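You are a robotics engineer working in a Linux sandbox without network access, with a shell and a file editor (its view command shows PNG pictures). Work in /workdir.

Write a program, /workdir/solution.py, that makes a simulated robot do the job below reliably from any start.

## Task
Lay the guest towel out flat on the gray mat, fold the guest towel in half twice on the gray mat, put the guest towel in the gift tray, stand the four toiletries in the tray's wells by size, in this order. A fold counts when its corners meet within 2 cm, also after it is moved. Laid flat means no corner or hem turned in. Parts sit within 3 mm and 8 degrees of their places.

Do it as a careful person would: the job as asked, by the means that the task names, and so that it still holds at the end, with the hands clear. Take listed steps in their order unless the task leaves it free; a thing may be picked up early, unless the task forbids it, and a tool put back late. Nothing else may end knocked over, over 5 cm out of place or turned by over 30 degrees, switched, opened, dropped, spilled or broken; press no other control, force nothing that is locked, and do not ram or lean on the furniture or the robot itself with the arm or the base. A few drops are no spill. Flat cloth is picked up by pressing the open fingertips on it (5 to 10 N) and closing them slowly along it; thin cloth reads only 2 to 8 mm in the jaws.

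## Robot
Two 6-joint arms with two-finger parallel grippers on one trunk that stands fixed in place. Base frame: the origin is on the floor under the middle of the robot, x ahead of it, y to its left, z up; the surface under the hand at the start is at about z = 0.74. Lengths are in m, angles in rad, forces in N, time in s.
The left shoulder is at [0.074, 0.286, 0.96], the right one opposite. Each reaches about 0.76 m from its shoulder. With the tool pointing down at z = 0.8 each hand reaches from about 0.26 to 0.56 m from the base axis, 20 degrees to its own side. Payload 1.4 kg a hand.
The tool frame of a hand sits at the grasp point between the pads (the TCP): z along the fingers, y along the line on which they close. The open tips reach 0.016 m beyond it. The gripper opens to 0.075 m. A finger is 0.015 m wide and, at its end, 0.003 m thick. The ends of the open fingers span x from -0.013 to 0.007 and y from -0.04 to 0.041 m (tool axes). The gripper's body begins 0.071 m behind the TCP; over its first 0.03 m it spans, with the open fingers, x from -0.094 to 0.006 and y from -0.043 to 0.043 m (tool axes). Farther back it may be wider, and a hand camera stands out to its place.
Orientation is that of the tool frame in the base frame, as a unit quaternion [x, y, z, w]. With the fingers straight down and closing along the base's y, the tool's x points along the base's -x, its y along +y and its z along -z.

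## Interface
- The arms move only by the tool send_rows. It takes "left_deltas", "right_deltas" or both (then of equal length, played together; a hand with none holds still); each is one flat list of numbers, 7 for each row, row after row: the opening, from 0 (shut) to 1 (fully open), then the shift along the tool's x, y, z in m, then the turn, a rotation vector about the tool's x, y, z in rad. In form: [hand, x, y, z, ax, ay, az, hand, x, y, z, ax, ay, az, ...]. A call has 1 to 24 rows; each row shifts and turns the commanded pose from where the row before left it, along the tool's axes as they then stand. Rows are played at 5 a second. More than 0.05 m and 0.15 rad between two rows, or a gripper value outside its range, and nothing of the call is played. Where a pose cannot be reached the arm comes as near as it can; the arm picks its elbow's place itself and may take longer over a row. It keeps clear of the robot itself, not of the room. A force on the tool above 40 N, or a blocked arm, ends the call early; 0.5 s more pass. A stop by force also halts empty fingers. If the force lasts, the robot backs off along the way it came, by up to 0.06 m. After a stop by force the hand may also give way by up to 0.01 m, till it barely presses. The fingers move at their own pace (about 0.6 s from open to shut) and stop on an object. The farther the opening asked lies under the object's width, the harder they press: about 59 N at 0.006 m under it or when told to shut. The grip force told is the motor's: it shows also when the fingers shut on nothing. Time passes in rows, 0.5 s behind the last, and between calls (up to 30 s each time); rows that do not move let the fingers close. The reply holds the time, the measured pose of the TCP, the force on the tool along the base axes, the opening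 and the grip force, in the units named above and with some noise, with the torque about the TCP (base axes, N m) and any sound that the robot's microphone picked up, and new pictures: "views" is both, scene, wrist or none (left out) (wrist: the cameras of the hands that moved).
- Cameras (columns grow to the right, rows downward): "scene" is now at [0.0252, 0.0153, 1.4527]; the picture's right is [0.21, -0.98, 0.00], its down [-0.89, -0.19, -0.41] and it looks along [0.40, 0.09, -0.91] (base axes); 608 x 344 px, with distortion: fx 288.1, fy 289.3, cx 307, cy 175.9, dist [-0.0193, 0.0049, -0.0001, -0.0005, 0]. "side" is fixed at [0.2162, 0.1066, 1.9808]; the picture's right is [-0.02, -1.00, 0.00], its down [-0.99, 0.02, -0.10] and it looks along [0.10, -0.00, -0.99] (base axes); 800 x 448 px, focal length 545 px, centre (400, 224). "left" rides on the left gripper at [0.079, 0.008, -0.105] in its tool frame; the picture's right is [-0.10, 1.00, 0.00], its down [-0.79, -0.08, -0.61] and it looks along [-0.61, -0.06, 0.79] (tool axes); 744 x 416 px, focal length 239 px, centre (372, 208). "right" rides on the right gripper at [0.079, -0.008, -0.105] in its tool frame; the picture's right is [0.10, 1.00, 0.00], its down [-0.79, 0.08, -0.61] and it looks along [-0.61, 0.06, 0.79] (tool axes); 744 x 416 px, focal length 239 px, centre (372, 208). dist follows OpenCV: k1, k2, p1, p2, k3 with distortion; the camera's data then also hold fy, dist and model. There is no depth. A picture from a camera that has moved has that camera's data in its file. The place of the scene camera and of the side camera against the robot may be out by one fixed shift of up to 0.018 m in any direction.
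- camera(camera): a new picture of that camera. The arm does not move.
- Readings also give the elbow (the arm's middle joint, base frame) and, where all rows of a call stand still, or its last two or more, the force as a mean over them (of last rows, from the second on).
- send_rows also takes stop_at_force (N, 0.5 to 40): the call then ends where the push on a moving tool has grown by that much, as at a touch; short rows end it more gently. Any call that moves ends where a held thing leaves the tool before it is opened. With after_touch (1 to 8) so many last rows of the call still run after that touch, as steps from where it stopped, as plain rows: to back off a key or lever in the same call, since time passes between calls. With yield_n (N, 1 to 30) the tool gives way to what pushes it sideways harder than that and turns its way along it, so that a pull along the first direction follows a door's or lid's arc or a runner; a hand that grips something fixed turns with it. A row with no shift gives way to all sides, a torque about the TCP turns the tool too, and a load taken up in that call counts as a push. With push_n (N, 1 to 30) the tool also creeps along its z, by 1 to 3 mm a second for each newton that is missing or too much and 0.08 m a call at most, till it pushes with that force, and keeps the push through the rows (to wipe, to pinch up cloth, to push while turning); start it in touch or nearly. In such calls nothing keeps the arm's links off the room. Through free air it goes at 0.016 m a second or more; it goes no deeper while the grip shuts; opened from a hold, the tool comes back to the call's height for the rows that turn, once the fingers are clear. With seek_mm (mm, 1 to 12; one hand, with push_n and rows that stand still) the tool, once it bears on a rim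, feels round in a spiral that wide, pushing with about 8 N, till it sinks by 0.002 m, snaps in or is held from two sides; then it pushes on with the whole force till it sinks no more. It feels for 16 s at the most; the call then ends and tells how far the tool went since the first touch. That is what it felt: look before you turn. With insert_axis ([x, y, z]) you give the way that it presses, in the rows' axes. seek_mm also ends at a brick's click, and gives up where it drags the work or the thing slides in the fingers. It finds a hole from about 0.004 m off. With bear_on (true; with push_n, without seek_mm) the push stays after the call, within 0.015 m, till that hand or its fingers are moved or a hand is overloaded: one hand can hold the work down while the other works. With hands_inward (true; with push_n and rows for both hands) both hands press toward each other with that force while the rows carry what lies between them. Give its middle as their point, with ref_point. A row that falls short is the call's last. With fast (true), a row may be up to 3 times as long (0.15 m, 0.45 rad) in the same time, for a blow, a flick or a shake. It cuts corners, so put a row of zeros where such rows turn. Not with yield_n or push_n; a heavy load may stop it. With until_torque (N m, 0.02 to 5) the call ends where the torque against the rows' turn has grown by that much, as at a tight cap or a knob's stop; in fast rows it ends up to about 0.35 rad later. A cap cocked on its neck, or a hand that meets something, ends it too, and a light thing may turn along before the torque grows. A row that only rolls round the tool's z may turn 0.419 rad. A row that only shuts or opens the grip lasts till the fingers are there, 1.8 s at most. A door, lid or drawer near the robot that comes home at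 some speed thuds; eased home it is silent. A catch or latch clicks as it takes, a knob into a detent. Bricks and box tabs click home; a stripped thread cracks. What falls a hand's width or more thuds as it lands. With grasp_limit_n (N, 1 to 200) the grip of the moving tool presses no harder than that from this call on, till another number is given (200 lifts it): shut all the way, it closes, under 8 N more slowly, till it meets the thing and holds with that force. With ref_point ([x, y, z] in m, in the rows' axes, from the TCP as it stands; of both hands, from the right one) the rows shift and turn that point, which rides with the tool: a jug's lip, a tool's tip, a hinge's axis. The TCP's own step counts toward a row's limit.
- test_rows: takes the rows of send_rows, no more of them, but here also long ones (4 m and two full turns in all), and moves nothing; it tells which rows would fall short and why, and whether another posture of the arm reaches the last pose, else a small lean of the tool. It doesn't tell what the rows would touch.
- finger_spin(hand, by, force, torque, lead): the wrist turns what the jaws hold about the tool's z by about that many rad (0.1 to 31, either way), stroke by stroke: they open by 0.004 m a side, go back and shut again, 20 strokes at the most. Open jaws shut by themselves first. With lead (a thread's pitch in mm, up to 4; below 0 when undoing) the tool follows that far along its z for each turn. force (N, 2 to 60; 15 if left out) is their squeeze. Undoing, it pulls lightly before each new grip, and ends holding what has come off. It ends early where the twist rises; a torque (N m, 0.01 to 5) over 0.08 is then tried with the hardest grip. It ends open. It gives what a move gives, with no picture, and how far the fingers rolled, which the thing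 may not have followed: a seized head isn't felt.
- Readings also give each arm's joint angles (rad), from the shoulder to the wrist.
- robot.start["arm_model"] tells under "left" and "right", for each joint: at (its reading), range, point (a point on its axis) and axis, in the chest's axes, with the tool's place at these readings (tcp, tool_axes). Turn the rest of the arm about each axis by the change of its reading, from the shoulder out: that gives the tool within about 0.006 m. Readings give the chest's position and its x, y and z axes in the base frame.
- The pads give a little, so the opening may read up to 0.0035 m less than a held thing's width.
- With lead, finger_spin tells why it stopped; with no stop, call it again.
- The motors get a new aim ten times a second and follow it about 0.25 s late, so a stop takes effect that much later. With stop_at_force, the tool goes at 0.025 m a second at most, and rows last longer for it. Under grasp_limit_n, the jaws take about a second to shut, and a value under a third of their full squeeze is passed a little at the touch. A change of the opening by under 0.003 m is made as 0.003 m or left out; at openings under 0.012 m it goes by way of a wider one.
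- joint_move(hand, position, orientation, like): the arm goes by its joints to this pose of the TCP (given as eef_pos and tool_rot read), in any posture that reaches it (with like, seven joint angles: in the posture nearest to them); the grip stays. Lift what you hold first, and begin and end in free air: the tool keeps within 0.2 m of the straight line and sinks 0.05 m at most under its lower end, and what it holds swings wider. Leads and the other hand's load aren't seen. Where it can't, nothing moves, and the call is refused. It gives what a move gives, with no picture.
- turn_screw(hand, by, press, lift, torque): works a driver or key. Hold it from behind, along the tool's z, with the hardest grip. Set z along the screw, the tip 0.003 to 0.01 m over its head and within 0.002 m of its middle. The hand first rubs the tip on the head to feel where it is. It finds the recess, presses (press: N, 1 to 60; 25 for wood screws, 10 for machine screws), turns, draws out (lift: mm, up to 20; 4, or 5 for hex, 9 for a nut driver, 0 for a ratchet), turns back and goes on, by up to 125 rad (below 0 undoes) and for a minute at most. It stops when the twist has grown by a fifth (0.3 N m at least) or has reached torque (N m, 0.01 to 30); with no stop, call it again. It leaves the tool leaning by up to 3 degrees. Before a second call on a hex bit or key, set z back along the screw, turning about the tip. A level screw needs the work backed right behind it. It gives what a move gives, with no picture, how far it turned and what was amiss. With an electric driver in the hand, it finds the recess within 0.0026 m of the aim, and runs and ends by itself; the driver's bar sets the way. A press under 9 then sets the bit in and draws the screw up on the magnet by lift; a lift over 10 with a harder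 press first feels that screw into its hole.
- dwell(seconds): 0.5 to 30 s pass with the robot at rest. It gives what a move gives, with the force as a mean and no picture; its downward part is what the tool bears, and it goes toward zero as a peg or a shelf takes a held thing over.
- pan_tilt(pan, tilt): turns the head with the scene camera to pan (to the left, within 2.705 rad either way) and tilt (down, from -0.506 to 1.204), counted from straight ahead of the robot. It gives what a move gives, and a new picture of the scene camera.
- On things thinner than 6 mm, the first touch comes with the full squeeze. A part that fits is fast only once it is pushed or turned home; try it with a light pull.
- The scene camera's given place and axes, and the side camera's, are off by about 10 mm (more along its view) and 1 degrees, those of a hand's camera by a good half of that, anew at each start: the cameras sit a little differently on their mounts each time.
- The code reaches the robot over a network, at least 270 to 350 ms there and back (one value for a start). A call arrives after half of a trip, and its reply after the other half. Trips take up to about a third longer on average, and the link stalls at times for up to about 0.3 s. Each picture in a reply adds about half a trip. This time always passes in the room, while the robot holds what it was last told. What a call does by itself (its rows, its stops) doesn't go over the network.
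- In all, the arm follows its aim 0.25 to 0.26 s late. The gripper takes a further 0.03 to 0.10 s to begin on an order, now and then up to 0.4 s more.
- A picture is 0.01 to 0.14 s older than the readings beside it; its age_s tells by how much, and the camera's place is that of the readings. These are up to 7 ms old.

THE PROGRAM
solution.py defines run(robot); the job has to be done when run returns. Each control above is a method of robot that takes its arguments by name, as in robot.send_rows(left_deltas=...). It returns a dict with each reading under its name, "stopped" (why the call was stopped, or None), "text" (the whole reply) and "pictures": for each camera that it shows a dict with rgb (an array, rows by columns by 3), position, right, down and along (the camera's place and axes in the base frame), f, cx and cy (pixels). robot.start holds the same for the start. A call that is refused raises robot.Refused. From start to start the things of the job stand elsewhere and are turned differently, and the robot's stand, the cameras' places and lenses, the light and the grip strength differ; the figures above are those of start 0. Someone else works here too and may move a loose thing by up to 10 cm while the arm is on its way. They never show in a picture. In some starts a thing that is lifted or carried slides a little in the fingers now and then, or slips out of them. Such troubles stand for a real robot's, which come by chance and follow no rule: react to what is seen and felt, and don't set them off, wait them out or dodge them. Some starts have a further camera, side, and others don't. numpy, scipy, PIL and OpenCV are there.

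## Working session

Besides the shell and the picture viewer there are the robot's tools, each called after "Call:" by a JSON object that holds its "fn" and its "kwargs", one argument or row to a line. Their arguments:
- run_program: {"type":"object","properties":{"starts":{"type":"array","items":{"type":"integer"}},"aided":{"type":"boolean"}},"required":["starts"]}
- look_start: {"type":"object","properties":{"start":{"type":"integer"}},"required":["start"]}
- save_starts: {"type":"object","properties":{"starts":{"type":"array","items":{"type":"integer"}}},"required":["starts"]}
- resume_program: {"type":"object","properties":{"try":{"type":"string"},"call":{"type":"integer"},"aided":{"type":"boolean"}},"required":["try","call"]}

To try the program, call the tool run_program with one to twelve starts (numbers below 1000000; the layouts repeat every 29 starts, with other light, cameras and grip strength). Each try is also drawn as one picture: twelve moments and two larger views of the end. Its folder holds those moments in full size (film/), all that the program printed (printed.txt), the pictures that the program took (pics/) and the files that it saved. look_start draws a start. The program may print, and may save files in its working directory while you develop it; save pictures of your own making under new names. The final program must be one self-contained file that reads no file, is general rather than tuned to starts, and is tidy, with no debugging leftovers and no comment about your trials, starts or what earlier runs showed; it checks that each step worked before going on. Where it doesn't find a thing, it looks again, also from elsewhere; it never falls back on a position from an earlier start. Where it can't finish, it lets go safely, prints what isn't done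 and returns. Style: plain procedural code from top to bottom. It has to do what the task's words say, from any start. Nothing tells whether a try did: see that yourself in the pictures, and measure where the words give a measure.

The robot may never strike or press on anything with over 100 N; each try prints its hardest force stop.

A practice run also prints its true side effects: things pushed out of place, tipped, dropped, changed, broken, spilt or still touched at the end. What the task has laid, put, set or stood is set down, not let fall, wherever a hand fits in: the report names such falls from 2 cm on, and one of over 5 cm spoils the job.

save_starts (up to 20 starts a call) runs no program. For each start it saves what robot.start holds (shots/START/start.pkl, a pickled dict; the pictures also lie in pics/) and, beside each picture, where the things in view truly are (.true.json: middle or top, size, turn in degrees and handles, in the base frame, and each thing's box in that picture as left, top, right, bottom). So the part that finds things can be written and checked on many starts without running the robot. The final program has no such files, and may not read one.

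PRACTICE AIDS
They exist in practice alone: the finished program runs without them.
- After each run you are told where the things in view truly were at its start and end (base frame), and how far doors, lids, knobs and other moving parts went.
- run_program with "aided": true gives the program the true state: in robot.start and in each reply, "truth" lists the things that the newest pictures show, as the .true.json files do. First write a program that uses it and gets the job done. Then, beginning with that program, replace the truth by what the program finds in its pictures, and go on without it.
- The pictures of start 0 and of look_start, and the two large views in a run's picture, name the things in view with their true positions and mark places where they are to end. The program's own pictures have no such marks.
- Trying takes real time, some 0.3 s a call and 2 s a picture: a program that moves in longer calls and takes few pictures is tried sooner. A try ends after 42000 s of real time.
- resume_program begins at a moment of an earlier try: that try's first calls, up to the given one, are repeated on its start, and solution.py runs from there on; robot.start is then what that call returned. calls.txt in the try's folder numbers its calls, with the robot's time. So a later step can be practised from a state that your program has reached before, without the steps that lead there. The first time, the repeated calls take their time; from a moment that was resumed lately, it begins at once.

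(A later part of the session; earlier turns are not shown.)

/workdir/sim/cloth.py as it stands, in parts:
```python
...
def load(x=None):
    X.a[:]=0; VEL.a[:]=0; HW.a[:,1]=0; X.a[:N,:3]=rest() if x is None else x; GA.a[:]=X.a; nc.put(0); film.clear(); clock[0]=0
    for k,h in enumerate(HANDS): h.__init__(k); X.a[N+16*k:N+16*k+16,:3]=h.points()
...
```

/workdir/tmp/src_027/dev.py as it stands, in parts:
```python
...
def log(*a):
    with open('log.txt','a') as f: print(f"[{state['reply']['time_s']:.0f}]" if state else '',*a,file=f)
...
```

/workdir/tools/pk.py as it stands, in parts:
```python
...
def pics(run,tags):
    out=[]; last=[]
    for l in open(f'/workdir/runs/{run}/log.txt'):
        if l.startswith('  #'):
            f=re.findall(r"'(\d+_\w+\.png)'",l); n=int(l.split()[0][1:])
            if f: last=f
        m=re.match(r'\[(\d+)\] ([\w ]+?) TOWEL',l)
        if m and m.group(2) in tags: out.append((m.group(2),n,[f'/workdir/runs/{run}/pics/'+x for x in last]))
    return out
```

```bash
cd /workdir; cat > tools/ops.py <<'E'
# ops.py RUN : corner offsets (cm; along = toward the open end, across = toward the hems) after each fold / carry
import sys,re,glob,numpy as np
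for d in sorted(glob.glob(f'/workdir/runs/{sys.argv[1]}_*')):
    out=[]; order=None; w=''
    for l in open(d+'/log.txt'):
        if l.startswith('  #'): continue
        if re.match(r"\[\d+\] \{",l): out.append(l.strip()[4:])
        m=re.match(r'\[(\d+)\] closed \w+ \[.*?\] ([\d.]+)',l)
        if m: w+=' w%.1f'%(1000*float(m[2]))
        if 'FLAT' in l: w=''
        if 'MISS' in l and order is not None: out.append('   MISS'+w); w=''
        m=re.match(r'\[(\d+)\] (fold1|fold2|held2|after \w+) TOWEL (\[\[.*?\]\]) open \S+ top (\S+)',l)
        if not m: continue
        c=np.array(eval(m[3]))*100
        if m[2]=='fold1':
            y=np.argsort(c[:,1]); R=y[:2][np.argsort(c[y[:2],2])]; L=y[2:][np.argsort(c[y[2:],2])]; order=[L[0],L[1],R[1],R[0]]; c=c[order]
            al=(c[0]-c[3])[:2]; al/=np.linalg.norm(al); hd=np.arctan2(al[1],al[0]); M=np.array([al,[al[1],-al[0]]]).T
            out.append('   %3s fold1 L(%+.1f %+.1f) R(%+.1f %+.1f) top %.1f'%(m[1],*(c[1]-c[0])[:2]@M,*(c[2]-c[3])[:2]@M,float(m[4])*100-74.1)+w); w=''; continue
        c=c[order]; rest=open(d+'/log.txt').read().split(l)[-1]; p=re.match(r'\[\d+\] packet \[(.*?)\]',re.sub(r'  #.*\n','',rest))
        if p: hd=float(p[1].split()[2])
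        al=np.array([np.cos(hd),np.sin(hd)]); o=(c-c[0])[:,:2]@np.array([al,[al[1],-al[0]]]).T; D=np.linalg.norm(o[:,None]-o,axis=-1)
        out.append('   %3s %-10s al %+.1f %+.1f %+.1f  ac %+.1f %+.1f %+.1f  z %s gap %.1f span %.1f top %.1f'%(m[1],m[2],*o[1:,0],*o[1:,1],np.round(c[:,2]-c[:,2].min(),1),o[2,0]-o[3,0],D.max(),float(m[4])*100-74.1)+w); w=''
    print(d[-9:],*[o+'\n' for o in out],end='\n' if not out else '')
E
python tools/ops.py 027 | cut -c1-170 | sed -e "s/'//g"
```

```text
start1392 {inset: 0.011, flap1: 0.04, from2: 0.03, depth2: 0.035, flap2: 0.055, across2: 0.0, drag: 0.01, brush3: 0.04, aside: 0.01, depth: 0.05, lea
    326 fold1 L(-1.2 +0.5) R(-0.9 -1.0) top 2.1 w4.1 w3.0
    383 fold2      al -1.2 +1.8 -2.8  ac +0.5 -1.5 +0.4  z [0.  0.6 1.7 1.7] gap 4.6 span 5.0 top 5.0 w4.3
    442 after mat  al -0.8 +2.0 -14.6  ac +1.0 -1.7 +6.5  z [0.  0.6 1.4 0. ] gap 16.6 span 18.5 top 4.9 w5.6
start1433 {inset: 0.02, flap1: 0.038, from2: 0.03, depth2: 0.035, flap2: 0.055, across2: 0.0, drag: 0.01, brush3: 0.04, aside: 0.025, depth: 0.05, le
    238 fold1 L(-0.8 +0.8) R(-0.2 -0.0) top 2.5 w4.8 w4.8
    292 fold2      al -0.6 +2.6 -0.8  ac +1.0 -0.2 +0.1  z [0.  0.9 1.6 1.9] gap 3.4 span 3.4 top 5.6 w4.8
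    347 after mat  al +17.6 +20.8 +18.1  ac -1.2 -1.5 -2.0  z [1.6 0.  0.  1.1] gap 2.7 span 20.8 top 4.3 w7.7
start1456 {inset: 0.011, flap1: 0.042, from2: 0.03, depth2: 0.035, flap2: 0.045, across2: 0.0, drag: 0.01, brush3: 0.04, aside: 0.025, depth: 0.05, l
start1482 {inset: 0.02, flap1: 0.04, from2: 0.03, depth2: 0.035, flap2: 0.045, across2: 0.0, drag: 0.01, brush3: 0.04, aside: 0.01, depth: 0.05, leas
    209 fold1 L(-0.6 +0.4) R(+0.1 +0.0) top 2.4 w4.8 w3.0
    259 fold2      al -0.2 +1.1 -1.1  ac +0.3 -0.9 -0.8  z [0.  1.3 1.4 2.5] gap 2.2 span 2.2 top 4.0 w8.7
    288 after slide al -0.2 +1.1 -1.1  ac +0.3 -0.9 -0.7  z [0.  1.3 1.4 2.5] gap 2.2 span 2.2 top 3.9
    323 after mat  al -0.1 +1.2 -0.9  ac +0.5 -0.9 -0.5  z [0.  0.8 0.5 2.4] gap 2.2 span 2.2 top 3.5 w14.7
    381 after tray al +1.1 +2.6 +1.4  ac +0.5 -1.5 -1.3  z [0.  0.8 0.4 2.3] gap 1.2 span 3.0 top 5.0 w9.3
start1529 {inset: 0.011, flap1: 0.038, from2: 0.03, depth2: 0.035, flap2: 0.055, across2: 0.0, drag: 0.01, brush3: 0.04, aside: 0.025, depth: 0.05, l
    224 fold1 L(+0.0 +0.3) R(+0.5 +0.3) top 2.5 w2.6 w2.7
    272 fold2      al -0.2 +0.1 -2.6  ac +0.3 +0.6 +1.3  z [0.  0.6 1.3 2.5] gap 2.6 span 2.9 top 4.9 w4.8
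    330 after mat  al +1.1 +1.6 -0.9  ac +0.1 +2.0 +4.3  z [0.  0.3 0.1 0.4] gap 2.5 span 4.7 top 4.2 w8.8
    384 after tray al +0.8 +0.8 -1.4  ac +0.6 +2.9 +5.3  z [0.3 0.  0.  0.5] gap 2.2 span 5.5 top 5.8 w8.7
    438 after tray al +1.0 +2.0 -0.4  ac +0.6 +3.4 +6.0  z [0.4 0.  0.  0.4] gap 2.4 span 6.0 top 5.6 w8.3
    495 after mat  al +4.7 +4.1 +2.2  ac -4.3 -2.0 +0.2  z [0.1 0.  0.  1.1] gap 1.9 span 6.4 top 3.4 w8.7
    547 after mat  al +3.6 +3.3 +1.1  ac -3.2 -0.4 +1.4  z [0.1 0.  0.  1.3] gap 2.1 span 5.3 top 3.2 w9.2
start1559 {inset: 0.02, flap1: 0.042, from2: 0.03, depth2: 0.035, flap2: 0.055, across2: 0.0, drag: 0.01, brush3: 0.04, aside: 0.025, depth: 0.05, le
    171 fold1 L(-0.3 -0.1) R(-0.3 -0.0) top 2.3 w3.8 w6.0
    215 fold2      al -0.4 +0.3 -3.0  ac +0.2 -0.6 +0.8  z [0.  0.9 1.1 2.4] gap 3.4 span 3.6 top 5.7 w4.8
    269 after mat  al -0.4 +0.9 -2.5  ac -0.4 -1.5 +0.8  z [0.  1.  0.9 2.3] gap 3.4 span 4.1 top 5.3 w12.5
    327 after tray al +0.8 +1.1 -1.3  ac -2.1 -4.1 -1.6  z [0.  0.9 1.1 2.7] gap 2.4 span 4.2 top 5.7 w9.6
start1581 {inset: 0.011, flap1: 0.04, from2: 0.03, depth2: 0.035, flap2: 0.045, across2: -0.005, drag: 0.01, brush3: 0.04, aside: 0.01, depth: 0.05, 
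    256 fold1 L(-0.4 -1.1) R(-0.7 -1.6) top 2.2 w6.6 w6.6
    313 fold2      al -0.7 +2.1 -1.6  ac -0.7 -3.1 -0.9  z [0.  0.8 1.1 2.7] gap 3.7 span 4.3 top 5.1 w6.6
start1596 {inset: 0.02, flap1: 0.038, from2: 0.03, depth2: 0.035, flap2: 0.045, across2: -0.005, drag: 0.01, brush3: 0.04, aside: 0.025, depth: 0.05, 
    236 fold1 L(-0.8 +0.9) R(-0.3 +1.1) top 2.3 w4.8 w3.5
    290 fold2      al -0.6 +3.3 -0.2  ac +1.1 -0.4 -0.1  z [0.  0.6 0.2 2.2] gap 3.4 span 4.1 top 5.5 w6.4
    322 after slide al -0.5 +3.3 -0.1  ac +1.0 -0.3 +0.0  z [0.  0.5 0.2 2.3] gap 3.4 span 4.0 top 5.0
    364 after mat  al -0.4 -0.8 -2.9  ac +1.0 -0.3 +0.7  z [0.  0.8 1.2 3. ] gap 2.1 span 3.0 top 3.9 w6.4
    417 after tray al +2.8 +3.6 +0.7  ac +1.3 +0.0 +1.9  z [0.  1.3 0.6 3.8] gap 2.9 span 3.6 top 5.8 w14.7
start1633 {inset: 0.011, flap1: 0.042, from2: 0.03, depth2: 0.035, flap2: 0.055, across2: -0.005, drag: 0.01, brush3: 0.04, aside: 0.025, depth: 0.05,
    316 fold1 L(-0.4 -0.6) R(-0.0 -1.3) top 2.2 w7.0 w4.7
    372 fold2      al -0.4 +0.9 -1.3  ac -0.6 -2.4 -0.7  z [0.  1.3 1.4 2.1] gap 2.2 span 2.8 top 4.1 w8.6
    431 after mat  al +0.3 +2.1 +0.1  ac -0.7 -3.5 -1.2  z [0.  1.1 0.6 2. ] gap 2.0 span 4.1 top 3.4 w8.6
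    483 after tray al +0.9 +2.3 +0.7  ac -0.4 -3.0 -0.4  z [0.  1.  0.7 2.1] gap 1.6 span 3.8 top 5.5 w8.6
    536 after tray al +1.1 +2.6 +0.8  ac -0.4 -3.1 -0.6  z [0.  1.  0.1 1.8] gap 1.7 span 4.0 top 5.4 w9.7
start1663 {inset: 0.02, flap1: 0.04, from2: 0.03, depth2: 0.035, flap2: 0.055, across2: -0.005, drag: 0.01, brush3: 0.04, aside: 0.01, depth: 0.05, l
    223 fold1 L(-0.7 +0.8) R(-0.5 -0.5) top 2.2 w4.2 w2.6
    275 fold2      al -0.7 +1.9 -2.1  ac +0.9 -0.0 +0.5  z [0.  1.1 1.7 2.2] gap 4.0 span 4.1 top 5.0 w5.9
    331 after mat  al -1.1 +0.8 -2.5  ac +1.4 +1.5 +2.7  z [0.  0.5 1.2 1.5] gap 3.3 span 3.7 top 4.6 w7.5
    389 after tray al +0.3 +1.9 +0.1  ac +1.2 +0.2 +2.1  z [0.  0.7 0.  1.7] gap 1.8 span 2.6 top 5.4 w9.9
    444 after tray al +0.8 +2.0 +2.9  ac +1.2 +0.5 +1.6  z [0.  0.7 0.  2. ] gap -0.9 span 3.3 top 4.8 w9.7
    500 after mat  al +3.8 +6.8 +5.6  ac -4.8 -1.6 -1.1  z [0.  0.  0.  0.5] gap 1.2 span 7.0 top 3.2 w8.1
    558 after mat  al +4.1 +1.0 +2.6  ac -3.3 -3.2 -2.4  z [0. 0. 1. 4.] gap -1.6 span 5.3 top 4.5 w8.4
start1695 {inset: 0.011, flap1: 0.038, from2: 0.03, depth2: 0.035, flap2: 0.045, across2: -0.005, drag: 0.01, brush3: 0.04, aside: 0.025, depth: 0.05,
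    222 fold1 L(-0.5 +0.1) R(+0.2 +0.2) top 2.5 w3.5 w3.0
    274 fold2      al -0.4 +3.0 -0.8  ac +0.3 -0.6 -2.2  z [0.  0.8 1.9 1.9] gap 3.8 span 4.1 top 5.1 w7.6
    332 after mat  al +4.4 +6.5 +1.8  ac -4.8 -5.7 -6.0  z [0.  0.  0.2 2.1] gap 4.7 span 8.6 top 4.8 w6.9
start1728 {inset: 0.02, flap1: 0.042, from2: 0.03, depth2: 0.035, flap2: 0.045, across2: -0.005, drag: 0.01, brush3: 0.04, aside: 0.025, depth: 0.05, 
    325 fold1 L(-0.8 -0.2) R(-0.4 -0.6) top 2.4 w3.1 w3.6
    379 fold2      al -0.8 +2.8 -2.0  ac -0.1 -1.6 -0.3  z [0.  0.6 1.2 3.3] gap 4.9 span 5.1 top 6.1 w7.3
    415 after slide al -0.7 +2.9 -1.9  ac -0.2 -1.8 -0.3  z [0.  0.6 0.7 3.3] gap 4.8 span 5.0 top 5.5
    454 after mat  al +12.5 +15.4 +12.3  ac -4.1 -5.9 -3.7  z [0.5 0.  0.  1.7] gap 3.1 span 16.5 top 3.7 w7.8
```

```bash
cd /workdir; grep -vE '^  #' runs/027_start1482/log.txt | awk '/fold1 TOWEL/,/fold2 TOWEL/' | cut -c1-210; sed -n '/fold1 TOWEL/,/fold2 TOWEL/p' runs/027_start1482/log.txt | grep -E '^  #' | cut -c1-200
```

```text
[209] fold1 TOWEL [[0.419, 0.545, 0.743], [0.423, 0.539, 0.755], [0.421, 0.173, 0.752], [0.421, 0.172, 0.743]] open 0.51 top 0.765 edges [0.014 0.366 0.009 0.373] diag [0.372 0.367]
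[209] peek {'left': np.float64(0.6), 'right': np.float64(1.13)}
[214] top2 TOWEL [[0.419, 0.545, 0.743], [0.423, 0.539, 0.755], [0.421, 0.173, 0.752], [0.421, 0.172, 0.743]] open 0.51 top 0.765 edges [0.014 0.366 0.009 0.373] diag [0.372 0.367]
[214] peek {'left': np.float64(0.2), 'right': np.float64(0.27)}
[217] side2 TOWEL [[0.419, 0.545, 0.743], [0.423, 0.539, 0.755], [0.421, 0.173, 0.752], [0.421, 0.172, 0.743]] open 0.51 top 0.765 edges [0.014 0.366 0.009 0.373] diag [0.372 0.367]
[217] fold2 0.0
[224] drift left [0.0005 0.001 ] [0.0085 0.     0.    ] [0.3895 0.1987]
[231] down left [ 0.0018  0.0013 -0.001 ] [0.0053 0.1527 0.0033] [-0.7, 0.3, 10.2]
[236] closed left [ 0.0004  0.0005 -0.0016] 0.0087 [-5.5, 1.5, 6.9]
[240] far left [0.4166 0.5404] [0.4179 0.5421] 0.09037100816283586 0.05472087147178084
[240] hover TOWEL [[0.417, 0.547, 0.743], [0.42, 0.541, 0.756], [0.42, 0.458, 0.802], [0.419, 0.451, 0.789]] open 0.28 top 0.814 edges [0.015 0.095 0.015 0.106] diag [0.107 0.096]
[242] far left [0.4179 0.5421] [0.4192 0.5453] 0.05689061003509927 0.060899695289464484
[242] hover TOWEL [[0.416, 0.548, 0.743], [0.42, 0.542, 0.756], [0.42, 0.49, 0.807], [0.419, 0.486, 0.793]] open 0.26 top 0.819 edges [0.015 0.073 0.015 0.08 ] diag [0.086 0.067]
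[246] far left [0.4192 0.5453] [0.4251 0.5702] 0.05915648611588671 0.046536917451091786
[246] hover TOWEL [[0.42, 0.573, 0.743], [0.422, 0.57, 0.757], [0.422, 0.511, 0.793], [0.42, 0.51, 0.778]] open 0.26 top 0.807 edges [0.014 0.069 0.015 0.072] diag [0.08  0.064]
[249] far left [0.4192 0.5453] [0.4251 0.5702] 0.0631483014640637 0.04316913188134475
[249] hover TOWEL [[0.419, 0.573, 0.743], [0.422, 0.57, 0.757], [0.421, 0.507, 0.79], [0.419, 0.507, 0.775]] open 0.26 top 0.804 edges [0.015 0.071 0.015 0.073] diag [0.081 0.066]
[249] set left [0.0005 0.001  0.0001] [0.3926 0.5   ] [0.0085 0.     0.    ]
[253] opened TOWEL [[0.426, 0.562, 0.743], [0.428, 0.559, 0.759], [0.415, 0.556, 0.784], [0.414, 0.497, 0.762]] open 0.26 top 0.79 edges [0.016 0.028 0.063 0.069] diag [0.043 0.064]
[259] fold2 TOWEL [[0.429, 0.572, 0.743], [0.432, 0.57, 0.756], [0.419, 0.582, 0.757], [0.422, 0.56, 0.768]] open 0.27 top 0.781 edges [0.013 0.018 0.025 0.029] diag [0.02  0.019]
  #86 t=213.6 real=722 send_rows {'left_deltas': 18, 'right_deltas': 18, 'fast': True, 'views': 'wrist'} l [0.4532, 0.5095, 0.7998] F[-0.3, -0.2, 1.9] w0.0747 g0.1 r [0.4073, 0.2364, 0.8124] F[-0.5, 1
  #87 t=217.1 real=726 send_rows {'left_deltas': 12, 'right_deltas': 12, 'fast': True, 'views': 'wrist'} l [0.4409, 0.5643, 0.8073] F[-4.7, -5.3, 1.1] w0.0747 g0.0 r [0.4105, 0.1905, 0.8113] F[0.2, 0.
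  #88 t=221.1 real=729 send_rows {'right_deltas': 14, 'fast': True} r [0.27, -0.4689, 0.9673] F[4.0, -1.8, 0.7] w0.0747 g0.0   []
  #89 t=224.4 real=732 send_rows {'left_deltas': 12, 'fast': True, 'views': 'wrist'} l [0.392, 0.1709, 0.82] F[-0.5, 1.1, 3.7] w0.0747 g0.1   ['115_left.png']
  #90 t=226.0 real=733 send_rows {'left_deltas': 3} l [0.39, 0.1728, 0.7717] F[-0.8, -0.5, 2.3] w0.0495 g0.1   []
  #91 t=228.4 real=735 send_rows {'left_deltas': 8} l [0.3921, 0.1718, 0.7689] F[-1.1, 2.1, 2.6] w0.0495 g0.1   []
  #92 t=231.1 real=741 send_rows {'push_n': 6.5, 'left_deltas': 9} l [0.3922, 0.1728, 0.7573] F[-0.7, 0.3, 10.2] w0.0495 g0.2   []
  #93 t=234.2 real=754 send_rows {'left_deltas': 9} l [0.3897, 0.1802, 0.7522] F[-2.9, -1.3, 13.6] w0.0177 g0.9   []
  #94 t=235.8 real=762 send_rows {'left_deltas': 4, 'views': 'wrist'} l [0.3886, 0.1861, 0.7513] F[-5.5, 1.5, 6.9] w0.0087 g55.8   ['121_left.png']
  #95 t=240.2 real=784 send_rows {'left_deltas': 16, 'views': 'wrist'} l [0.3918, 0.4751, 0.8076] F[-6.3, -5.4, 0.8] w0.0075 g50.0   ['122_left.png']
  #96 t=242.2 real=795 send_rows {'left_deltas': 5, 'views': 'wrist'} l [0.3939, 0.509, 0.8158] F[0.9, 0.7, -2.2] w0.0072 g48.9   ['123_left.png']
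  #97 t=243.9 real=800 send_rows {'left_deltas': 3} l [0.3939, 0.5148, 0.7924] F[7.1, 4.5, -2.7] w0.0072 g48.7   []
  #98 t=246.3 real=810 send_rows {'left_deltas': 8, 'views': 'wrist'} l [0.3964, 0.5264, 0.8034] F[-2.1, -1.0, 2.1] w0.0072 g47.8   ['125_left.png']
  #99 t=249.0 real=820 send_rows {'left_deltas': 8, 'views': 'wrist'} l [0.3954, 0.5223, 0.7998] F[-3.1, -1.1, 1.7] w0.0072 g47.7   ['126_left.png']
  #100 t=252.8 real=837 send_rows {'left_deltas': 14, 'views': 'wrist'} l [0.3908, 0.5436, 0.774] F[-6.5, -6.4, 8.1] w0.0645 g0.2   ['128_left.png']
  #101 t=256.0 real=847 send_rows {'left_deltas': 11} l [0.3963, 0.5937, 0.8376] F[1.7, 0.6, -3.1] w0.0642 g0.1   []
  #102 t=259.0 real=849 send_rows {'left_deltas': 11, 'fast': True} l [0.0774, 0.5891, 0.9732] F[0.5, 6.9, 0.7] w0.075 g0.1   []
  #103 t=None real=849 camera {'camera': 'scene'}   ['131_scene.png']
```

```bash
cd /workdir; show(){ grep -B$3 -A1 -E "^  #$2 " runs/027_start$1/log.txt | cut -c1-270; echo; }; show 1529 129 5; show 1529 195 2; show 1596 143 3; show 1596 150 2; show 1633 177 2; show 1728 165 3
```

```text
[334] top4 TOWEL [[0.344, 0.336, 0.743], [0.333, 0.338, 0.746], [0.33, 0.357, 0.744], [0.357, 0.378, 0.747]] open 0.27 top 0.783 edges [0.012 0.019 0.034 0.044] diag [0.025 0.047]
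[334] peek diag left 0 0.18 [-0.7907 -0.      0.5   ]
  #128 t=336.8 real=1016 send_rows {'left_deltas': 9, 'fast': True, 'views': 'wrist'} l [0.3412, 0.3734, 0.7954] F[0.2, 0.1, 3.7] w0.0746 g0.0   ['159_left.png']
[337] diag4 TOWEL [[0.344, 0.336, 0.743], [0.333, 0.338, 0.746], [0.33, 0.357, 0.744], [0.357, 0.378, 0.747]] open 0.27 top 0.783 edges [0.012 0.019 0.034 0.044] diag [0.025 0.047]
[337] peek end left 0 0.22 [ 0.0005 -0.      0.7   ]
  #129 t=339.6 real=1018 send_rows {'left_deltas': 9, 'fast': True, 'views': 'wrist'} l [0.3058, 0.359, 0.8058] F[1.8, -0.3, 9.8] w0.0746 g0.1 stopped in row 8 (left hand): the force on the tool passed its limit at 124 N (the reading  ['160_left.png']
[340] end4 TOWEL [[0.344, 0.336, 0.743], [0.333, 0.338, 0.746], [0.33, 0.357, 0.744], [0.357, 0.378, 0.747]] open 0.27 top 0.783 edges [0.012 0.019 0.034 0.044] diag [0.025 0.047]

  #194 t=521.0 real=1457 send_rows {'push_n': 6.5, 'left_deltas': 11} l [0.385, 0.317, 0.7596] F[-6.7, 0.9, 14.7] w0.068 g0.0   []
[521] down left [ 0.0024 -0.0027 -0.0032] [ 1.5068 -0.2079 -0.0034] [-6.7, 0.9, 14.7]
  #195 t=523.7 real=1471 send_rows {'left_deltas': 12} l [0.3891, 0.3151, 0.7586] F[-4.7, 0.6, 4.9] w0.0309 g0.5 stopped in row 10 (left hand): the force on the tool passed its limit at 46 N (the reading  []
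  #196 t=525.4 real=1478 send_rows {'left_deltas': 4, 'views': 'wrist'} l [0.4063, 0.3099, 0.7636] F[-4.7, -1.4, 12.2] w0.0092 g56.5   ['232_left.png']

  #142 t=370.6 real=1047 send_rows {'left_deltas': 9, 'fast': True, 'views': 'wrist'} l [0.3314, 0.4207, 0.7986] F[-0.1, 1.5, 2.4] w0.0746 g0.1   ['173_left.png']
[371] diag4 TOWEL [[0.328, 0.411, 0.743], [0.332, 0.421, 0.751], [0.336, 0.408, 0.755], [0.357, 0.418, 0.773]] open 0.28 top 0.78 edges [0.013 0.014 0.029 0.042] diag [0.015 0.033]
[371] peek end left 0 0.57 [-0.056 -0.3    0.9  ]
  #143 t=373.1 real=1048 send_rows {'left_deltas': 9, 'fast': True, 'views': 'wrist'} l [0.3139, 0.3965, 0.8475] F[1.1, -3.0, 1.7] w0.0746 g0.1 stopped in row 8 (left hand): the force on the tool passed its limit at 78 N (the readings  ['174_left.png']
[373] end4 TOWEL [[0.328, 0.411, 0.743], [0.332, 0.421, 0.751], [0.336, 0.408, 0.755], [0.357, 0.418, 0.773]] open 0.28 top 0.78 edges [0.013 0.014 0.029 0.042] diag [0.015 0.033]

  #149 t=388.6 real=1062 send_rows {'push_n': 6.5, 'left_deltas': 11} l [0.3417, 0.3865, 0.7627] F[-6.1, -1.5, 17.9] w0.0686 g0.1   []
[389] down left [ 0.0009  0.0004 -0.0011] [-1.5669  0.2    -0.0091] [-6.1, -1.5, 17.9]
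  #150 t=391.3 real=1072 send_rows {'left_deltas': 12} l [0.3411, 0.3894, 0.7616] F[-5.1, -2.4, 9.4] w0.0348 g0.3 stopped in row 9 (left hand): the force on the tool passed its limit at 58 N (the readings  []
  #151 t=392.9 real=1078 send_rows {'left_deltas': 4, 'views': 'wrist'} l [0.3631, 0.3904, 0.7666] F[2.1, 0.8, 1.8] w0.0147 g59.7   ['183_left.png']

  #176 t=454.1 real=1268 send_rows {'push_n': 6.5, 'left_deltas': 11} l [0.3008, 0.198, 0.762] F[-2.5, 0.7, 6.1] w0.0679 g0.1   []
[454] down left [ 0.0009  0.0009 -0.0005] [-1.5742  0.2092 -0.0057] [-2.5, 0.7, 6.1]
  #177 t=458.0 real=1284 send_rows {'left_deltas': 12} l [0.3127, 0.1994, 0.7595] F[-6.1, -1.0, 4.7] w0.0242 g2.4 stopped in row 12 (left hand): the force on the tool passed its limit at 44 N (the reading  []
  #178 t=459.7 real=1291 send_rows {'left_deltas': 4, 'views': 'wrist'} l [0.321, 0.2014, 0.7642] F[-4.2, 0.6, 6.9] w0.0086 g30.9   ['214_left.png']

  #163 t=424.3 real=1216 send_rows {'left_deltas': 8} l [0.3588, 0.2682, 0.7844] F[-1.2, 1.7, 3.4] w0.068 g0.0   []
  #164 t=427.3 real=1224 send_rows {'push_n': 6.5, 'left_deltas': 11} l [0.3608, 0.2665, 0.7671] F[-5.7, 1.8, 6.5] w0.068 g0.1   []
[427] down left [ 0.0036 -0.0007 -0.0003] [ 1.3708 -0.2083  0.0024] [-5.7, 1.8, 6.5]
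  #165 t=430.8 real=1241 send_rows {'left_deltas': 12} l [0.3783, 0.2629, 0.7701] F[-3.3, 0.7, 3.9] w0.0238 g1.6 stopped in row 12 (left hand): the force on the tool passed its limit at 44 N (the reading  []
  #166 t=432.4 real=1251 send_rows {'left_deltas': 4, 'views': 'wrist'} l [0.3793, 0.2616, 0.7748] F[0.7, 0.1, 5.6] w0.0078 g54.3   ['199_left.png']
```

```bash
cd /workdir; cat > tools/tr.py <<'E'
import pickle
def trace(run):
    out=[]
    with open(f'/workdir/runs/{run}/trace.pkl','rb') as f:
        while True:
            try: out.append(pickle.load(f))
            except EOFError: return out
E
python - <<'E'
import sys; sys.path.insert(0,'tools')
from tr import *
for run,ns in (('027_start1529',(128,129)),('027_start1596',(142,143,150))):
    T={e['n']:e for e in trace(run)}
    for n in ns:
        r=T[n]['reply']; print(run,n,r['left_eef_pos'],r['left_joint angles'],r['left_elbow'],r['right_eef_pos'],'\n   ',(r['stopped'] or '')[:420])
E
grep -h "stopped in row" runs/02[4-7]_*/log.txt | grep -oE "limit at [0-9]+ N" | sort -k3 -n | uniq -c | tr '\n' ';'; cat src/a_base.py | sed -n 1,139p
```

```text
027_start1529 128 [0.3412, 0.3734, 0.7954] [-0.38, 0.244, 0.0, 2.365, 0.347, 1.115, -1.189] [0.1378, 0.3312, 1.216] [0.2744, -0.4729, 0.9741] 
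    
027_start1529 129 [0.3058, 0.359, 0.8058] [-0.286, -0.066, 0.0, 2.716, -0.019, 1.414, -0.309] [0.0619, 0.301, 1.2229] [0.2743, -0.473, 0.9741] 
    stopped in row 8 (left hand): the force on the tool passed its limit at 124 N (the readings are from after the stop) (hand on the robot's body); the commanded pose is now the measured one
027_start1596 142 [0.3314, 0.4207, 0.7986] [-0.56, 0.272, 0.0, 2.309, 0.408, 1.077, -1.251] [0.1369, 0.348, 1.2141] [0.2495, -0.4874, 0.9716] 
    
027_start1596 143 [0.3139, 0.3965, 0.8475] [-0.707, -0.094, 0.0, 2.649, 0.045, 0.894, -0.382] [0.0559, 0.2969, 1.2231] [0.2495, -0.4874, 0.9716] 
    stopped in row 8 (left hand): the force on the tool passed its limit at 78 N (the readings are from after the stop) (hand on the robot's body); the commanded pose is now the measured one
027_start1596 150 [0.3411, 0.3894, 0.7616] [-0.194, 0.288, 0.0, 2.592, -0.031, 1.511, -1.731] [0.153, 0.318, 1.2131] [0.2495, -0.4874, 0.9716] 
    stopped in row 9 (left hand): the force on the tool passed its limit at 58 N (the readings are from after the stop); the commanded pose is now the measured one
     16 limit at 40 N;      2 limit at 44 N;      1 limit at 46 N;      1 limit at 48 N;      1 limit at 50 N;      1 limit at 58 N;      1 limit at 78 N;      1 limit at 96 N;      1 limit at 124 N;import re

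import numpy as np
import cv2
from scipy import ndimage
from scipy.spatial import cKDTree
from scipy.spatial.transform import Rotation

HANDS = ("left", "right")
SIDE = {"left": 1.0, "right": -1.0}
UP = np.array([0.0, 0.0, 1.0])
JAW = 0.075
TIP = 0.016
TABLE = 0.74

state = {}


def unit(v):
    v = np.asarray(v, float)
    return v / np.maximum(np.linalg.norm(v, axis=-1, keepdims=True), 1e-12)


def length(v):
    return np.linalg.norm(v, axis=-1)


def turn(vector):
    return cv2.Rodrigues(np.asarray(vector, float))[0]


def turn_vector(matrix):
    return Rotation.from_matrix(matrix).as_rotvec()


def wrap(angle, period=2 * np.pi):
    return (angle + period / 2) % period - period / 2


def heading(v):
    return float(np.arctan2(v[1], v[0]))


def ray(angle):
    return np.stack([np.cos(angle), np.sin(angle)], -1)


def left_of(v):
    return np.asarray(v)[..., 1::-1] * [-1, 1]


def at(xy, z):
    xy = np.asarray(xy, float)[..., :2]
    return np.concatenate([xy, np.zeros_like(xy[..., :1]) + np.asarray(z)[..., None]], -1)


# ---------------------------------------------------------------- the arms

LOW = np.array([-2.58, -1.535, 0.035, -1.535, 0.035, -2.059])
HIGH = np.array([3.02, 2.059, 3.054, 1.535, 3.106, 2.059])
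UPPER_ARM, FOREARM, CROOK = 0.264, np.hypot(0.245, 0.06), np.arctan2(0.06, 0.245)
WRIST = np.array([-0.044, 0.0, -0.1664])


def arm_base(hand):
    return np.array([0.06, 0.3 * SIDE[hand]])


def bearing(hand, p):
    return heading(np.asarray(p)[:2] - arm_base(hand))


def tool_axes(yaw, tilt=0.0, toward=0.0):
    """Fingers down, turned by yaw, then leaned so that they point toward a heading."""
    lean = turn(np.array([np.sin(toward), -np.cos(toward), 0.0]) * tilt)
    return lean @ turn(UP * yaw) @ np.diag([-1.0, 1.0, -1.0])


def joint_angles(hand, p, R):
    """Joint angles for tool poses (any leading shape), and the arm's spare length."""
    wrist = p + R @ WRIST
    d = wrist[..., :2] - arm_base(hand)
    azimuth = np.arctan2(d[..., 1], d[..., 0])
    out = at(ray(azimuth), 0.0)
    across = at(left_of(out), 0.0)
    z = R[..., 2]
    pitch = np.arctan2((z * out).sum(-1), z[..., 2]) % (2 * np.pi)
    hinge = out * np.cos(pitch)[..., None] - UP * np.sin(pitch)[..., None]
    swing = np.arcsin(np.clip((z * across).sum(-1), -1, 1))
    roll = np.arctan2(-(hinge * R[..., 1]).sum(-1), (hinge * R[..., 0]).sum(-1))
    r = length(d) - 0.02 - 0.074 * np.sin(pitch)
    h = wrist[..., 2] - 0.96 - 0.074 * np.cos(pitch)
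    span = np.hypot(r, h)
    bend = np.arccos(np.clip((span ** 2 - UPPER_ARM ** 2 - FOREARM ** 2) / (2 * UPPER_ARM * FOREARM), -1, 1))
    shoulder = np.arctan2(r, h) - np.arctan2(FOREARM * np.sin(bend), UPPER_ARM + FOREARM * np.cos(bend))
    elbow = bend + CROOK
    s = SIDE[hand]
    q = np.stack([-s * azimuth, shoulder, elbow, pitch - shoulder - elbow, np.pi / 2 + s * swing, -s * roll], -1)
    return q, UPPER_ARM + FOREARM - span


def reach_margin(hand, p, R):
    """How far inside its limits the arm is at these poses, in rad; below zero is out of reach."""
    q, spare = joint_angles(hand, p - state["error"][hand][7:10], R)
    q -= state["error"][hand][:6] * [-SIDE[hand], 1, 1, 1, -SIDE[hand], -SIDE[hand]]
    return np.minimum(np.minimum(q - LOW, HIGH - q).min(-1), spare * 10)


def joint_lines(hand, p, R):
    """Each joint's axis, a point on it, and the lever at which the hand's weight bends it."""
    q = joint_angles(hand, p, R)[0]
    out = at(ray(-SIDE[hand] * q[0]), 0.0)
    across = at(left_of(out), 0.0)
    pitches = np.array([np.pi / 2, q[1], q[1] + q[2] - CROOK, q[1:4].sum(), q[1:4].sum() + np.pi / 2])
    links = np.outer(np.sin(pitches), out) + np.outer(np.cos(pitches), UP)
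    points = at(arm_base(hand), 0.96) + np.cumsum(links * [[0.02], [UPPER_ARM], [FOREARM], [0.074], [0]], 0)
    points = np.vstack([at(arm_base(hand), 0.96), points])
    levers = (points[5] + 0.05 * R[:, 2] - points) @ out * [0, 1, 1, 1, 0, 0]
    return [UP, across, across, across, links[4], R[:, 2]], points, levers


def true_pose(hand, p, R, error=None, lines=None):
    """Where the tool really is at a reading; error holds six joint offsets, a sag and a shift."""
    error = state["error"][hand] if error is None else error
    axes, points, levers = lines or joint_lines(hand, p, R)
    for k in range(5, -1, -1):
        bent = turn(axes[k] * (error[k] + error[6] * levers[k]))
        p, R = points[k] + bent @ (p - points[k]), bent @ R
    return p + error[7:10], R


def reading_for(hand, p, R):
    """The reading at which the tool really is at this pose."""
    read_p, read_R = p, R
    for _ in range(4):
        got_p, got_R = true_pose(hand, read_p, read_R)
        read_p, read_R = read_p + p - got_p, turn(turn_vector(R @ got_R.T)) @ read_R
    return read_p, read_R
```

```bash
cd /workdir; grep -H -E "limit at (96|50|48) N" runs/02[4-7]_*/log.txt | cut -c1-260; for r in $(grep -l "limit at 96 N" runs/02[4-7]_*/log.txt); do grep -B4 "limit at 96 N" $r | cut -c1-220; done; cat tools/fake.py | head -60; cat src/c_see.py | sed -n 1,120p
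```

```text
runs/025_start961/log.txt:  #32 t=75.2 real=358 send_rows {'left_deltas': 3} l [0.3212, 0.3386, 0.8108] F[0.8, 2.6, -4.3] w0.0386 g0.0 stopped in row 3 (right hand): the force on the tool passed its limit at 48 N (the reading ['NOTE the right forearm leant on 
runs/026_start1297/log.txt:  #100 t=228.1 real=1333 send_rows {'left_deltas': 17, 'right_deltas': 17, 'fast': True} l [0.364, 0.3977, 0.8808] F[0.7, -1.7, 0.8] w0.0751 g0.0 r [0.4127, 0.3739, 1.0519] F[-6.6, -9.8, 3.5] w0.0403 g0.0 stopped in row 3 (right hand
runs/027_start1529/log.txt:  #208 t=556.3 real=1548 send_rows {'left_deltas': 9, 'fast': True, 'views': 'wrist'} l [0.3008, 0.348, 0.8001] F[-1.0, 1.1, 8.6] w0.075 g0.2 stopped in row 8 (left hand): the force on the tool passed its limit at 96 N (the readings 
[551] peek diag left 0 0.17 [-0.6799 -0.      0.5   ]
  #207 t=553.7 real=1546 send_rows {'left_deltas': 9, 'fast': True, 'views': 'wrist'} l [0.3295, 0.3554, 0.7988] F[-0.1, 0.1, 2.9] w0.075 g0.1   ['243_left.png']
[554] diag4 TOWEL [[0.372, 0.367, 0.744], [0.34, 0.331, 0.743], [0.34, 0.359, 0.743], [0.359, 0.38, 0.756]] open 0.29 top 0.773 edges [0.048 0.028 0.031 0.022] diag [0.033 0.054]
[554] peek end left 0 0.23 [ 0.2271 -0.      0.7   ]
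  #208 t=556.3 real=1548 send_rows {'left_deltas': 9, 'fast': True, 'views': 'wrist'} l [0.3008, 0.348, 0.8001] F[-1.0, 1.1, 8.6] w0.075 g0.2 stopped in row 8 (left hand): the force on the tool passed its limit at 96 N (
# offline smoke test: flat-shaded pictures, perfect arms, towel follows a script
import sys,pickle,numpy as np,os,json,importlib.util,cv2,copy,time
sys.path.insert(0,'/workdir/tools')
import viz
from scipy.spatial.transform import Rotation as Rot
class Fake:
    class Refused(Exception): pass
    def __init__(s,n,mod):
        s.start=pickle.load(open(f'/workdir/shots/{n%29}/start.pkl','rb')); s.m=mod; s.T=viz.truth(n)
        s.start['truth']=list(s.T.values()); s.r=dict(s.start); s.k=0; s.mount={}; s.releases=0; s.held=False; s.shut=False
        for h in('left','right'):
            p,R=s.pose(s.start,h); q=s.start['pictures'][h]; s.mount[h]=R.T@(np.array(q['position'])-p),R.T@np.column_stack([q['right'],q['down'],q['along']])
        s.head=dict(s.start['pictures']['scene']); s.mat=np.array(s.T['gray mat_top']['top'][:2])
    def pose(s,r,h): return np.array(r[h+'_eef_pos']),Rot.from_quat(r[h+'_tool_rot']).as_matrix()
    def towel(s):
        k=s.releases-1; m=s.m; f=lambda P:m.from_frame(np.array(P),m.state['place'])
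        if k<0:
            e=pickle.load(open('/workdir/tmp/rims.pkl','rb'))[0]; o=s.mat-[0.371,0.19]; return e[4][:,:2]+o,e[2][::3]+o
        if k==0: P=f([[0.06,0.15],[0.06,-0.18],[0.3,-0.06],[0.31,0.15]]); return P[[3,0,1,2]],P
        if k==1 and s.held and s.r['left_eef_pos'][2]>0.79 and s.r['right_eef_pos'][2]>0.79 and s.r['left_grip_width']<0.01 and s.r['right_grip_width']<0.01: P=f([[0.02,0.188],[0.02,-0.188],[0.155,-0.188],[0.155,0.188]])
        elif k==1: P=f([[0,0.188],[0,-0.188],[0.258,-0.188],[0.258,0.188]])
        elif k==2: P=f([[0.02,0.188],[0.02,-0.188],[0.15,-0.188],[0.15,0.188]])
        elif m.state.get('expect') is not None: P=m.from_frame(np.array([[.098,.068],[-.098,.068],[-.098,-.068],[.098,-.068]]),m.state['expect'])
        else: P=f([[0.025,0.188],[0.025,0.005],[0.155,0.005],[0.155,0.188]])
        return P,P
    def render(s,name,r):
        q=dict(s.head if name=='scene' else s.start['pictures'][name])
        if name!='scene':
            p,R=s.pose(r,name); cp,cR=s.mount[name]; A=R@cR; q.update(position=p+R@cp,right=A[:,0],down=A[:,1],along=A[:,2])
        q={k:(np.array(v) if isinstance(v,list) else v) for k,v in q.items()}
        if q.get('dist') is None: q.pop('dist',None)
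        im=np.zeros_like(q['rgb']); im[:]=(200,155,105)
        def poly(P,col):
            P=np.concatenate([np.linspace(a,b,20) for a,b in zip(P,np.roll(P,-1,0))]); uv=viz.proj(q,P)-0.5; uv=np.clip(uv[np.isfinite(uv).all(1)],-9000,9000)
            if len(uv)>2: cv2.fillPoly(im,[np.round(uv*16).astype(np.int32)],col,cv2.LINE_AA,4)
        poly(viz.rect(s.mat,[0.4,0.9],0,0.7413)[::30],(150,150,150))
        b=s.T['black prep board']; poly(viz.rect(b['centre'],b['size'],b['yaw'],0.75)[::30],(70,70,72))
        b=s.T['gift tray']; poly(viz.rect(b['centre'],b['size'],b['yaw'],0.774)[::30],(105,80,70))
        P=s.towel()[1]; poly(np.c_[P,np.full(len(P),0.745 if s.releases<4 else s.m.ground(P.mean(0))+0.015)],(160,135,200))
        if name!='scene':
            for side in(1,-1):
                uv=viz.proj(q,p+s.m.finger_points(r[name+'_grip_width']+0.002,side)@R.T)-0.5; cv2.fillConvexPoly(im,cv2.convexHull(np.round(uv).astype(np.int32)),(35,35,35))
        q['rgb']=im; return q
    def done(s,r,cams):
        r['pictures']={c:s.render(c,r) for c in cams}; t=copy.deepcopy(s.start['truth'])
        for x in t:
            if x['name']=='guest towel': x['own_corners']=np.c_[s.towel()[0],np.full(4,0.743)].tolist(); x['lies_open']=1.0 if s.releases==2 else 0.4
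        r['truth']=t; s.r=r; return r
    def pan_tilt(s,pan,tilt):
        a=np.array([np.cos(pan)*np.cos(tilt),np.sin(pan)*np.cos(tilt),-np.sin(tilt)]); r=np.array([np.sin(pan),-np.cos(pan),0])
        s.head.update(along=a,right=r,down=np.cross(a,r)); return s.done(dict(s.r),['scene'])
    def camera(s,camera): return s.done(dict(s.r),[camera])
    def send_rows(s,**k):
        r=dict(s.r); lim=3 if k.get('fast') else 1; s.k+=1; hs=[h for h in('left','right') if h+'_deltas' in k]; r['stopped']=None; r['text']=''
        for h in hs:
            p,R=s.pose(r,h)
            rows=np.array(k[h+'_deltas']).reshape(-1,7); assert 1<=len(rows)<=24
            bad=9;room=9
            for row in rows:
                assert np.linalg.norm(row[1:4])<=0.05*lim+1e-9 and np.linalg.norm(row[4:])<=0.15*lim+1e-9

# ---------------------------------------------------------------- cameras

LIGHT, WARM, TRAY = range(3)
FINGER = np.array([[0.007, 0, 0.016], [-0.007, 0, 0.016], [0.007, 0.003, 0.016], [-0.007, 0.003, 0.016],
                   [0.003, 0.009, -0.007], [0.014, 0, -0.066], [0.01, 0.024, -0.066],
                   [-0.06, 0, -0.058], [-0.05, 0.024, -0.066]])
NEAR_TIP = np.array([0.007, 0.0, 0.015])


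def picture(name, reply=None):
    """A picture with its camera's data, as the robot tells them."""
    reply = reply or state["reply"]
    shown = reply["pictures"][name]
    view = dict(name=name, rgb=shown["rgb"], dist=shown.get("dist"),
                f=np.array([shown["f"], shown.get("fy", shown["f"])]), c=np.array([shown["cx"], shown["cy"]]) - 0.5)
    p, R = np.array(shown["position"], float), np.column_stack([shown["right"], shown["down"], shown["along"]])
    if name in HANDS:
        tool_p, tool_R = view["reading"] = reading(name, reply)
        view.update(lines=joint_lines(name, tool_p, tool_R), jaw=reply[name + "_grip_width"])
        p, R = tool_R.T @ (p - tool_p), tool_R.T @ R
    view["told"] = p, R
    return placed(view)


def placed(view, error=None):
    """The picture with its camera put where it really is."""
    name, (p, R) = view["name"], view["told"]
    if name not in HANDS:
        error = state["head"] if error is None else error
        return {**view, "p": p + error[3:], "R": turn(error[:3]) @ R}
    error = state["error"][name] if error is None else error
    tool_p, tool_R = true_pose(name, *view["reading"], error, view["lines"])
    askew = turn(error[10:])
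    p = NEAR_TIP + askew @ (p + state["mount"][name] - NEAR_TIP)
    return {**view, "p": tool_p + tool_R @ p, "R": tool_R @ askew @ R, "tool": (tool_p, tool_R)}


def nudged(view, change):
    """The picture with its camera, and its hand, turned about the camera and shifted."""
    askew = turn(change[:3])
    moved = {**view, "p": view["p"] + change[3:], "R": askew @ view["R"]}
    if "tool" in view:
        moved["tool"] = moved["p"] + askew @ (view["tool"][0] - view["p"]), askew @ view["tool"][1]
    return moved


def look(name):
    """A new picture, with its colours worked out."""
    state["reply"] = {**state["reply"], **state["robot"].camera(camera=name)}
    return seen(name)


def seen(name, reply=None):
    return with_colours(picture(name, reply))


def distort(view, xy):
    if view["dist"] is None:
        return xy
    k1, k2, p1, p2, k3 = view["dist"]
    x, y = xy[..., 0], xy[..., 1]
    r = np.minimum(x * x + y * y, 4.0)
    gain = 1 + r * (k1 + r * (k2 + r * k3))
    return np.stack([x * gain + 2 * p1 * x * y + p2 * (r + 2 * x * x),
                     y * gain + 2 * p2 * x * y + p1 * (r + 2 * y * y)], -1)


def project(view, points):
    local = (np.asarray(points) - view["p"]) @ view["R"]
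    return distort(view, local[..., :2] / np.maximum(local[..., 2:], 1e-3)) * view["f"] + view["c"]


def rays(view, pixels):
    shown = (np.asarray(pixels, float) - view["c"]) / view["f"]
    xy = shown
    for _ in range(4):
        xy = xy + shown - distort(view, xy)
    return np.concatenate([xy, np.ones_like(xy[..., :1])], -1) @ view["R"].T


def on_level(view, pixels, z):
    d = rays(view, pixels)
    return view["p"] + d * (z - view["p"][2]) / np.minimum(d[..., 2:], -1e-3)


def sample(image, pixels, outside=0.0):
    """The image's values at these pixels (any leading shape)."""
    return ndimage.map_coordinates(image, [pixels[..., 1], pixels[..., 0]], output=np.float32, order=1, cval=outside)


def covered(view, points):
    """The pixels that the hull of these points covers."""
    mask = np.zeros(view["rgb"].shape[:2], np.uint8)
    pixels = np.round(np.clip(project(view, points), -5000, 5000)).astype(np.int32)
    cv2.fillConvexPoly(mask, cv2.convexHull(pixels.reshape(-1, 2)), 1)
    return mask > 0


def grown(mask, pixels):
    disc = cv2.getStructuringElement(cv2.MORPH_ELLIPSE, (2 * abs(pixels) + 1,) * 2)
    return (cv2.dilate if pixels > 0 else cv2.erode)(mask.astype(np.uint8), disc) > 0


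def finger_points(jaw, side):
    return (FINGER + [0, jaw / 2, 0]) * [1, side, 1]


def ramp(value, low, high):
    return np.clip((value - low) / (high - low), 0, 1)


def with_colours(view):
    """Add lightness, red and yellow tint (zero on the mat), and what the camera's own hand hides."""
    level = np.log(cv2.GaussianBlur(view["rgb"].astype(np.float32), (0, 0), 0.7) + 6)
    light, red, yellow = level.mean(2), level[..., 0] - level[..., 1], level[..., 1] - level[..., 2]
    gray = (np.hypot(red, yellow) < 0.17) & (light >= np.median(light))
    guess = (np.median(red[gray]), np.median(yellow[gray])) if gray.any() else (0.0, 0.0)
    cast = state["cast"].get(view["name"], guess)
    red, yellow = red - cast[0], yellow - cast[1]
```

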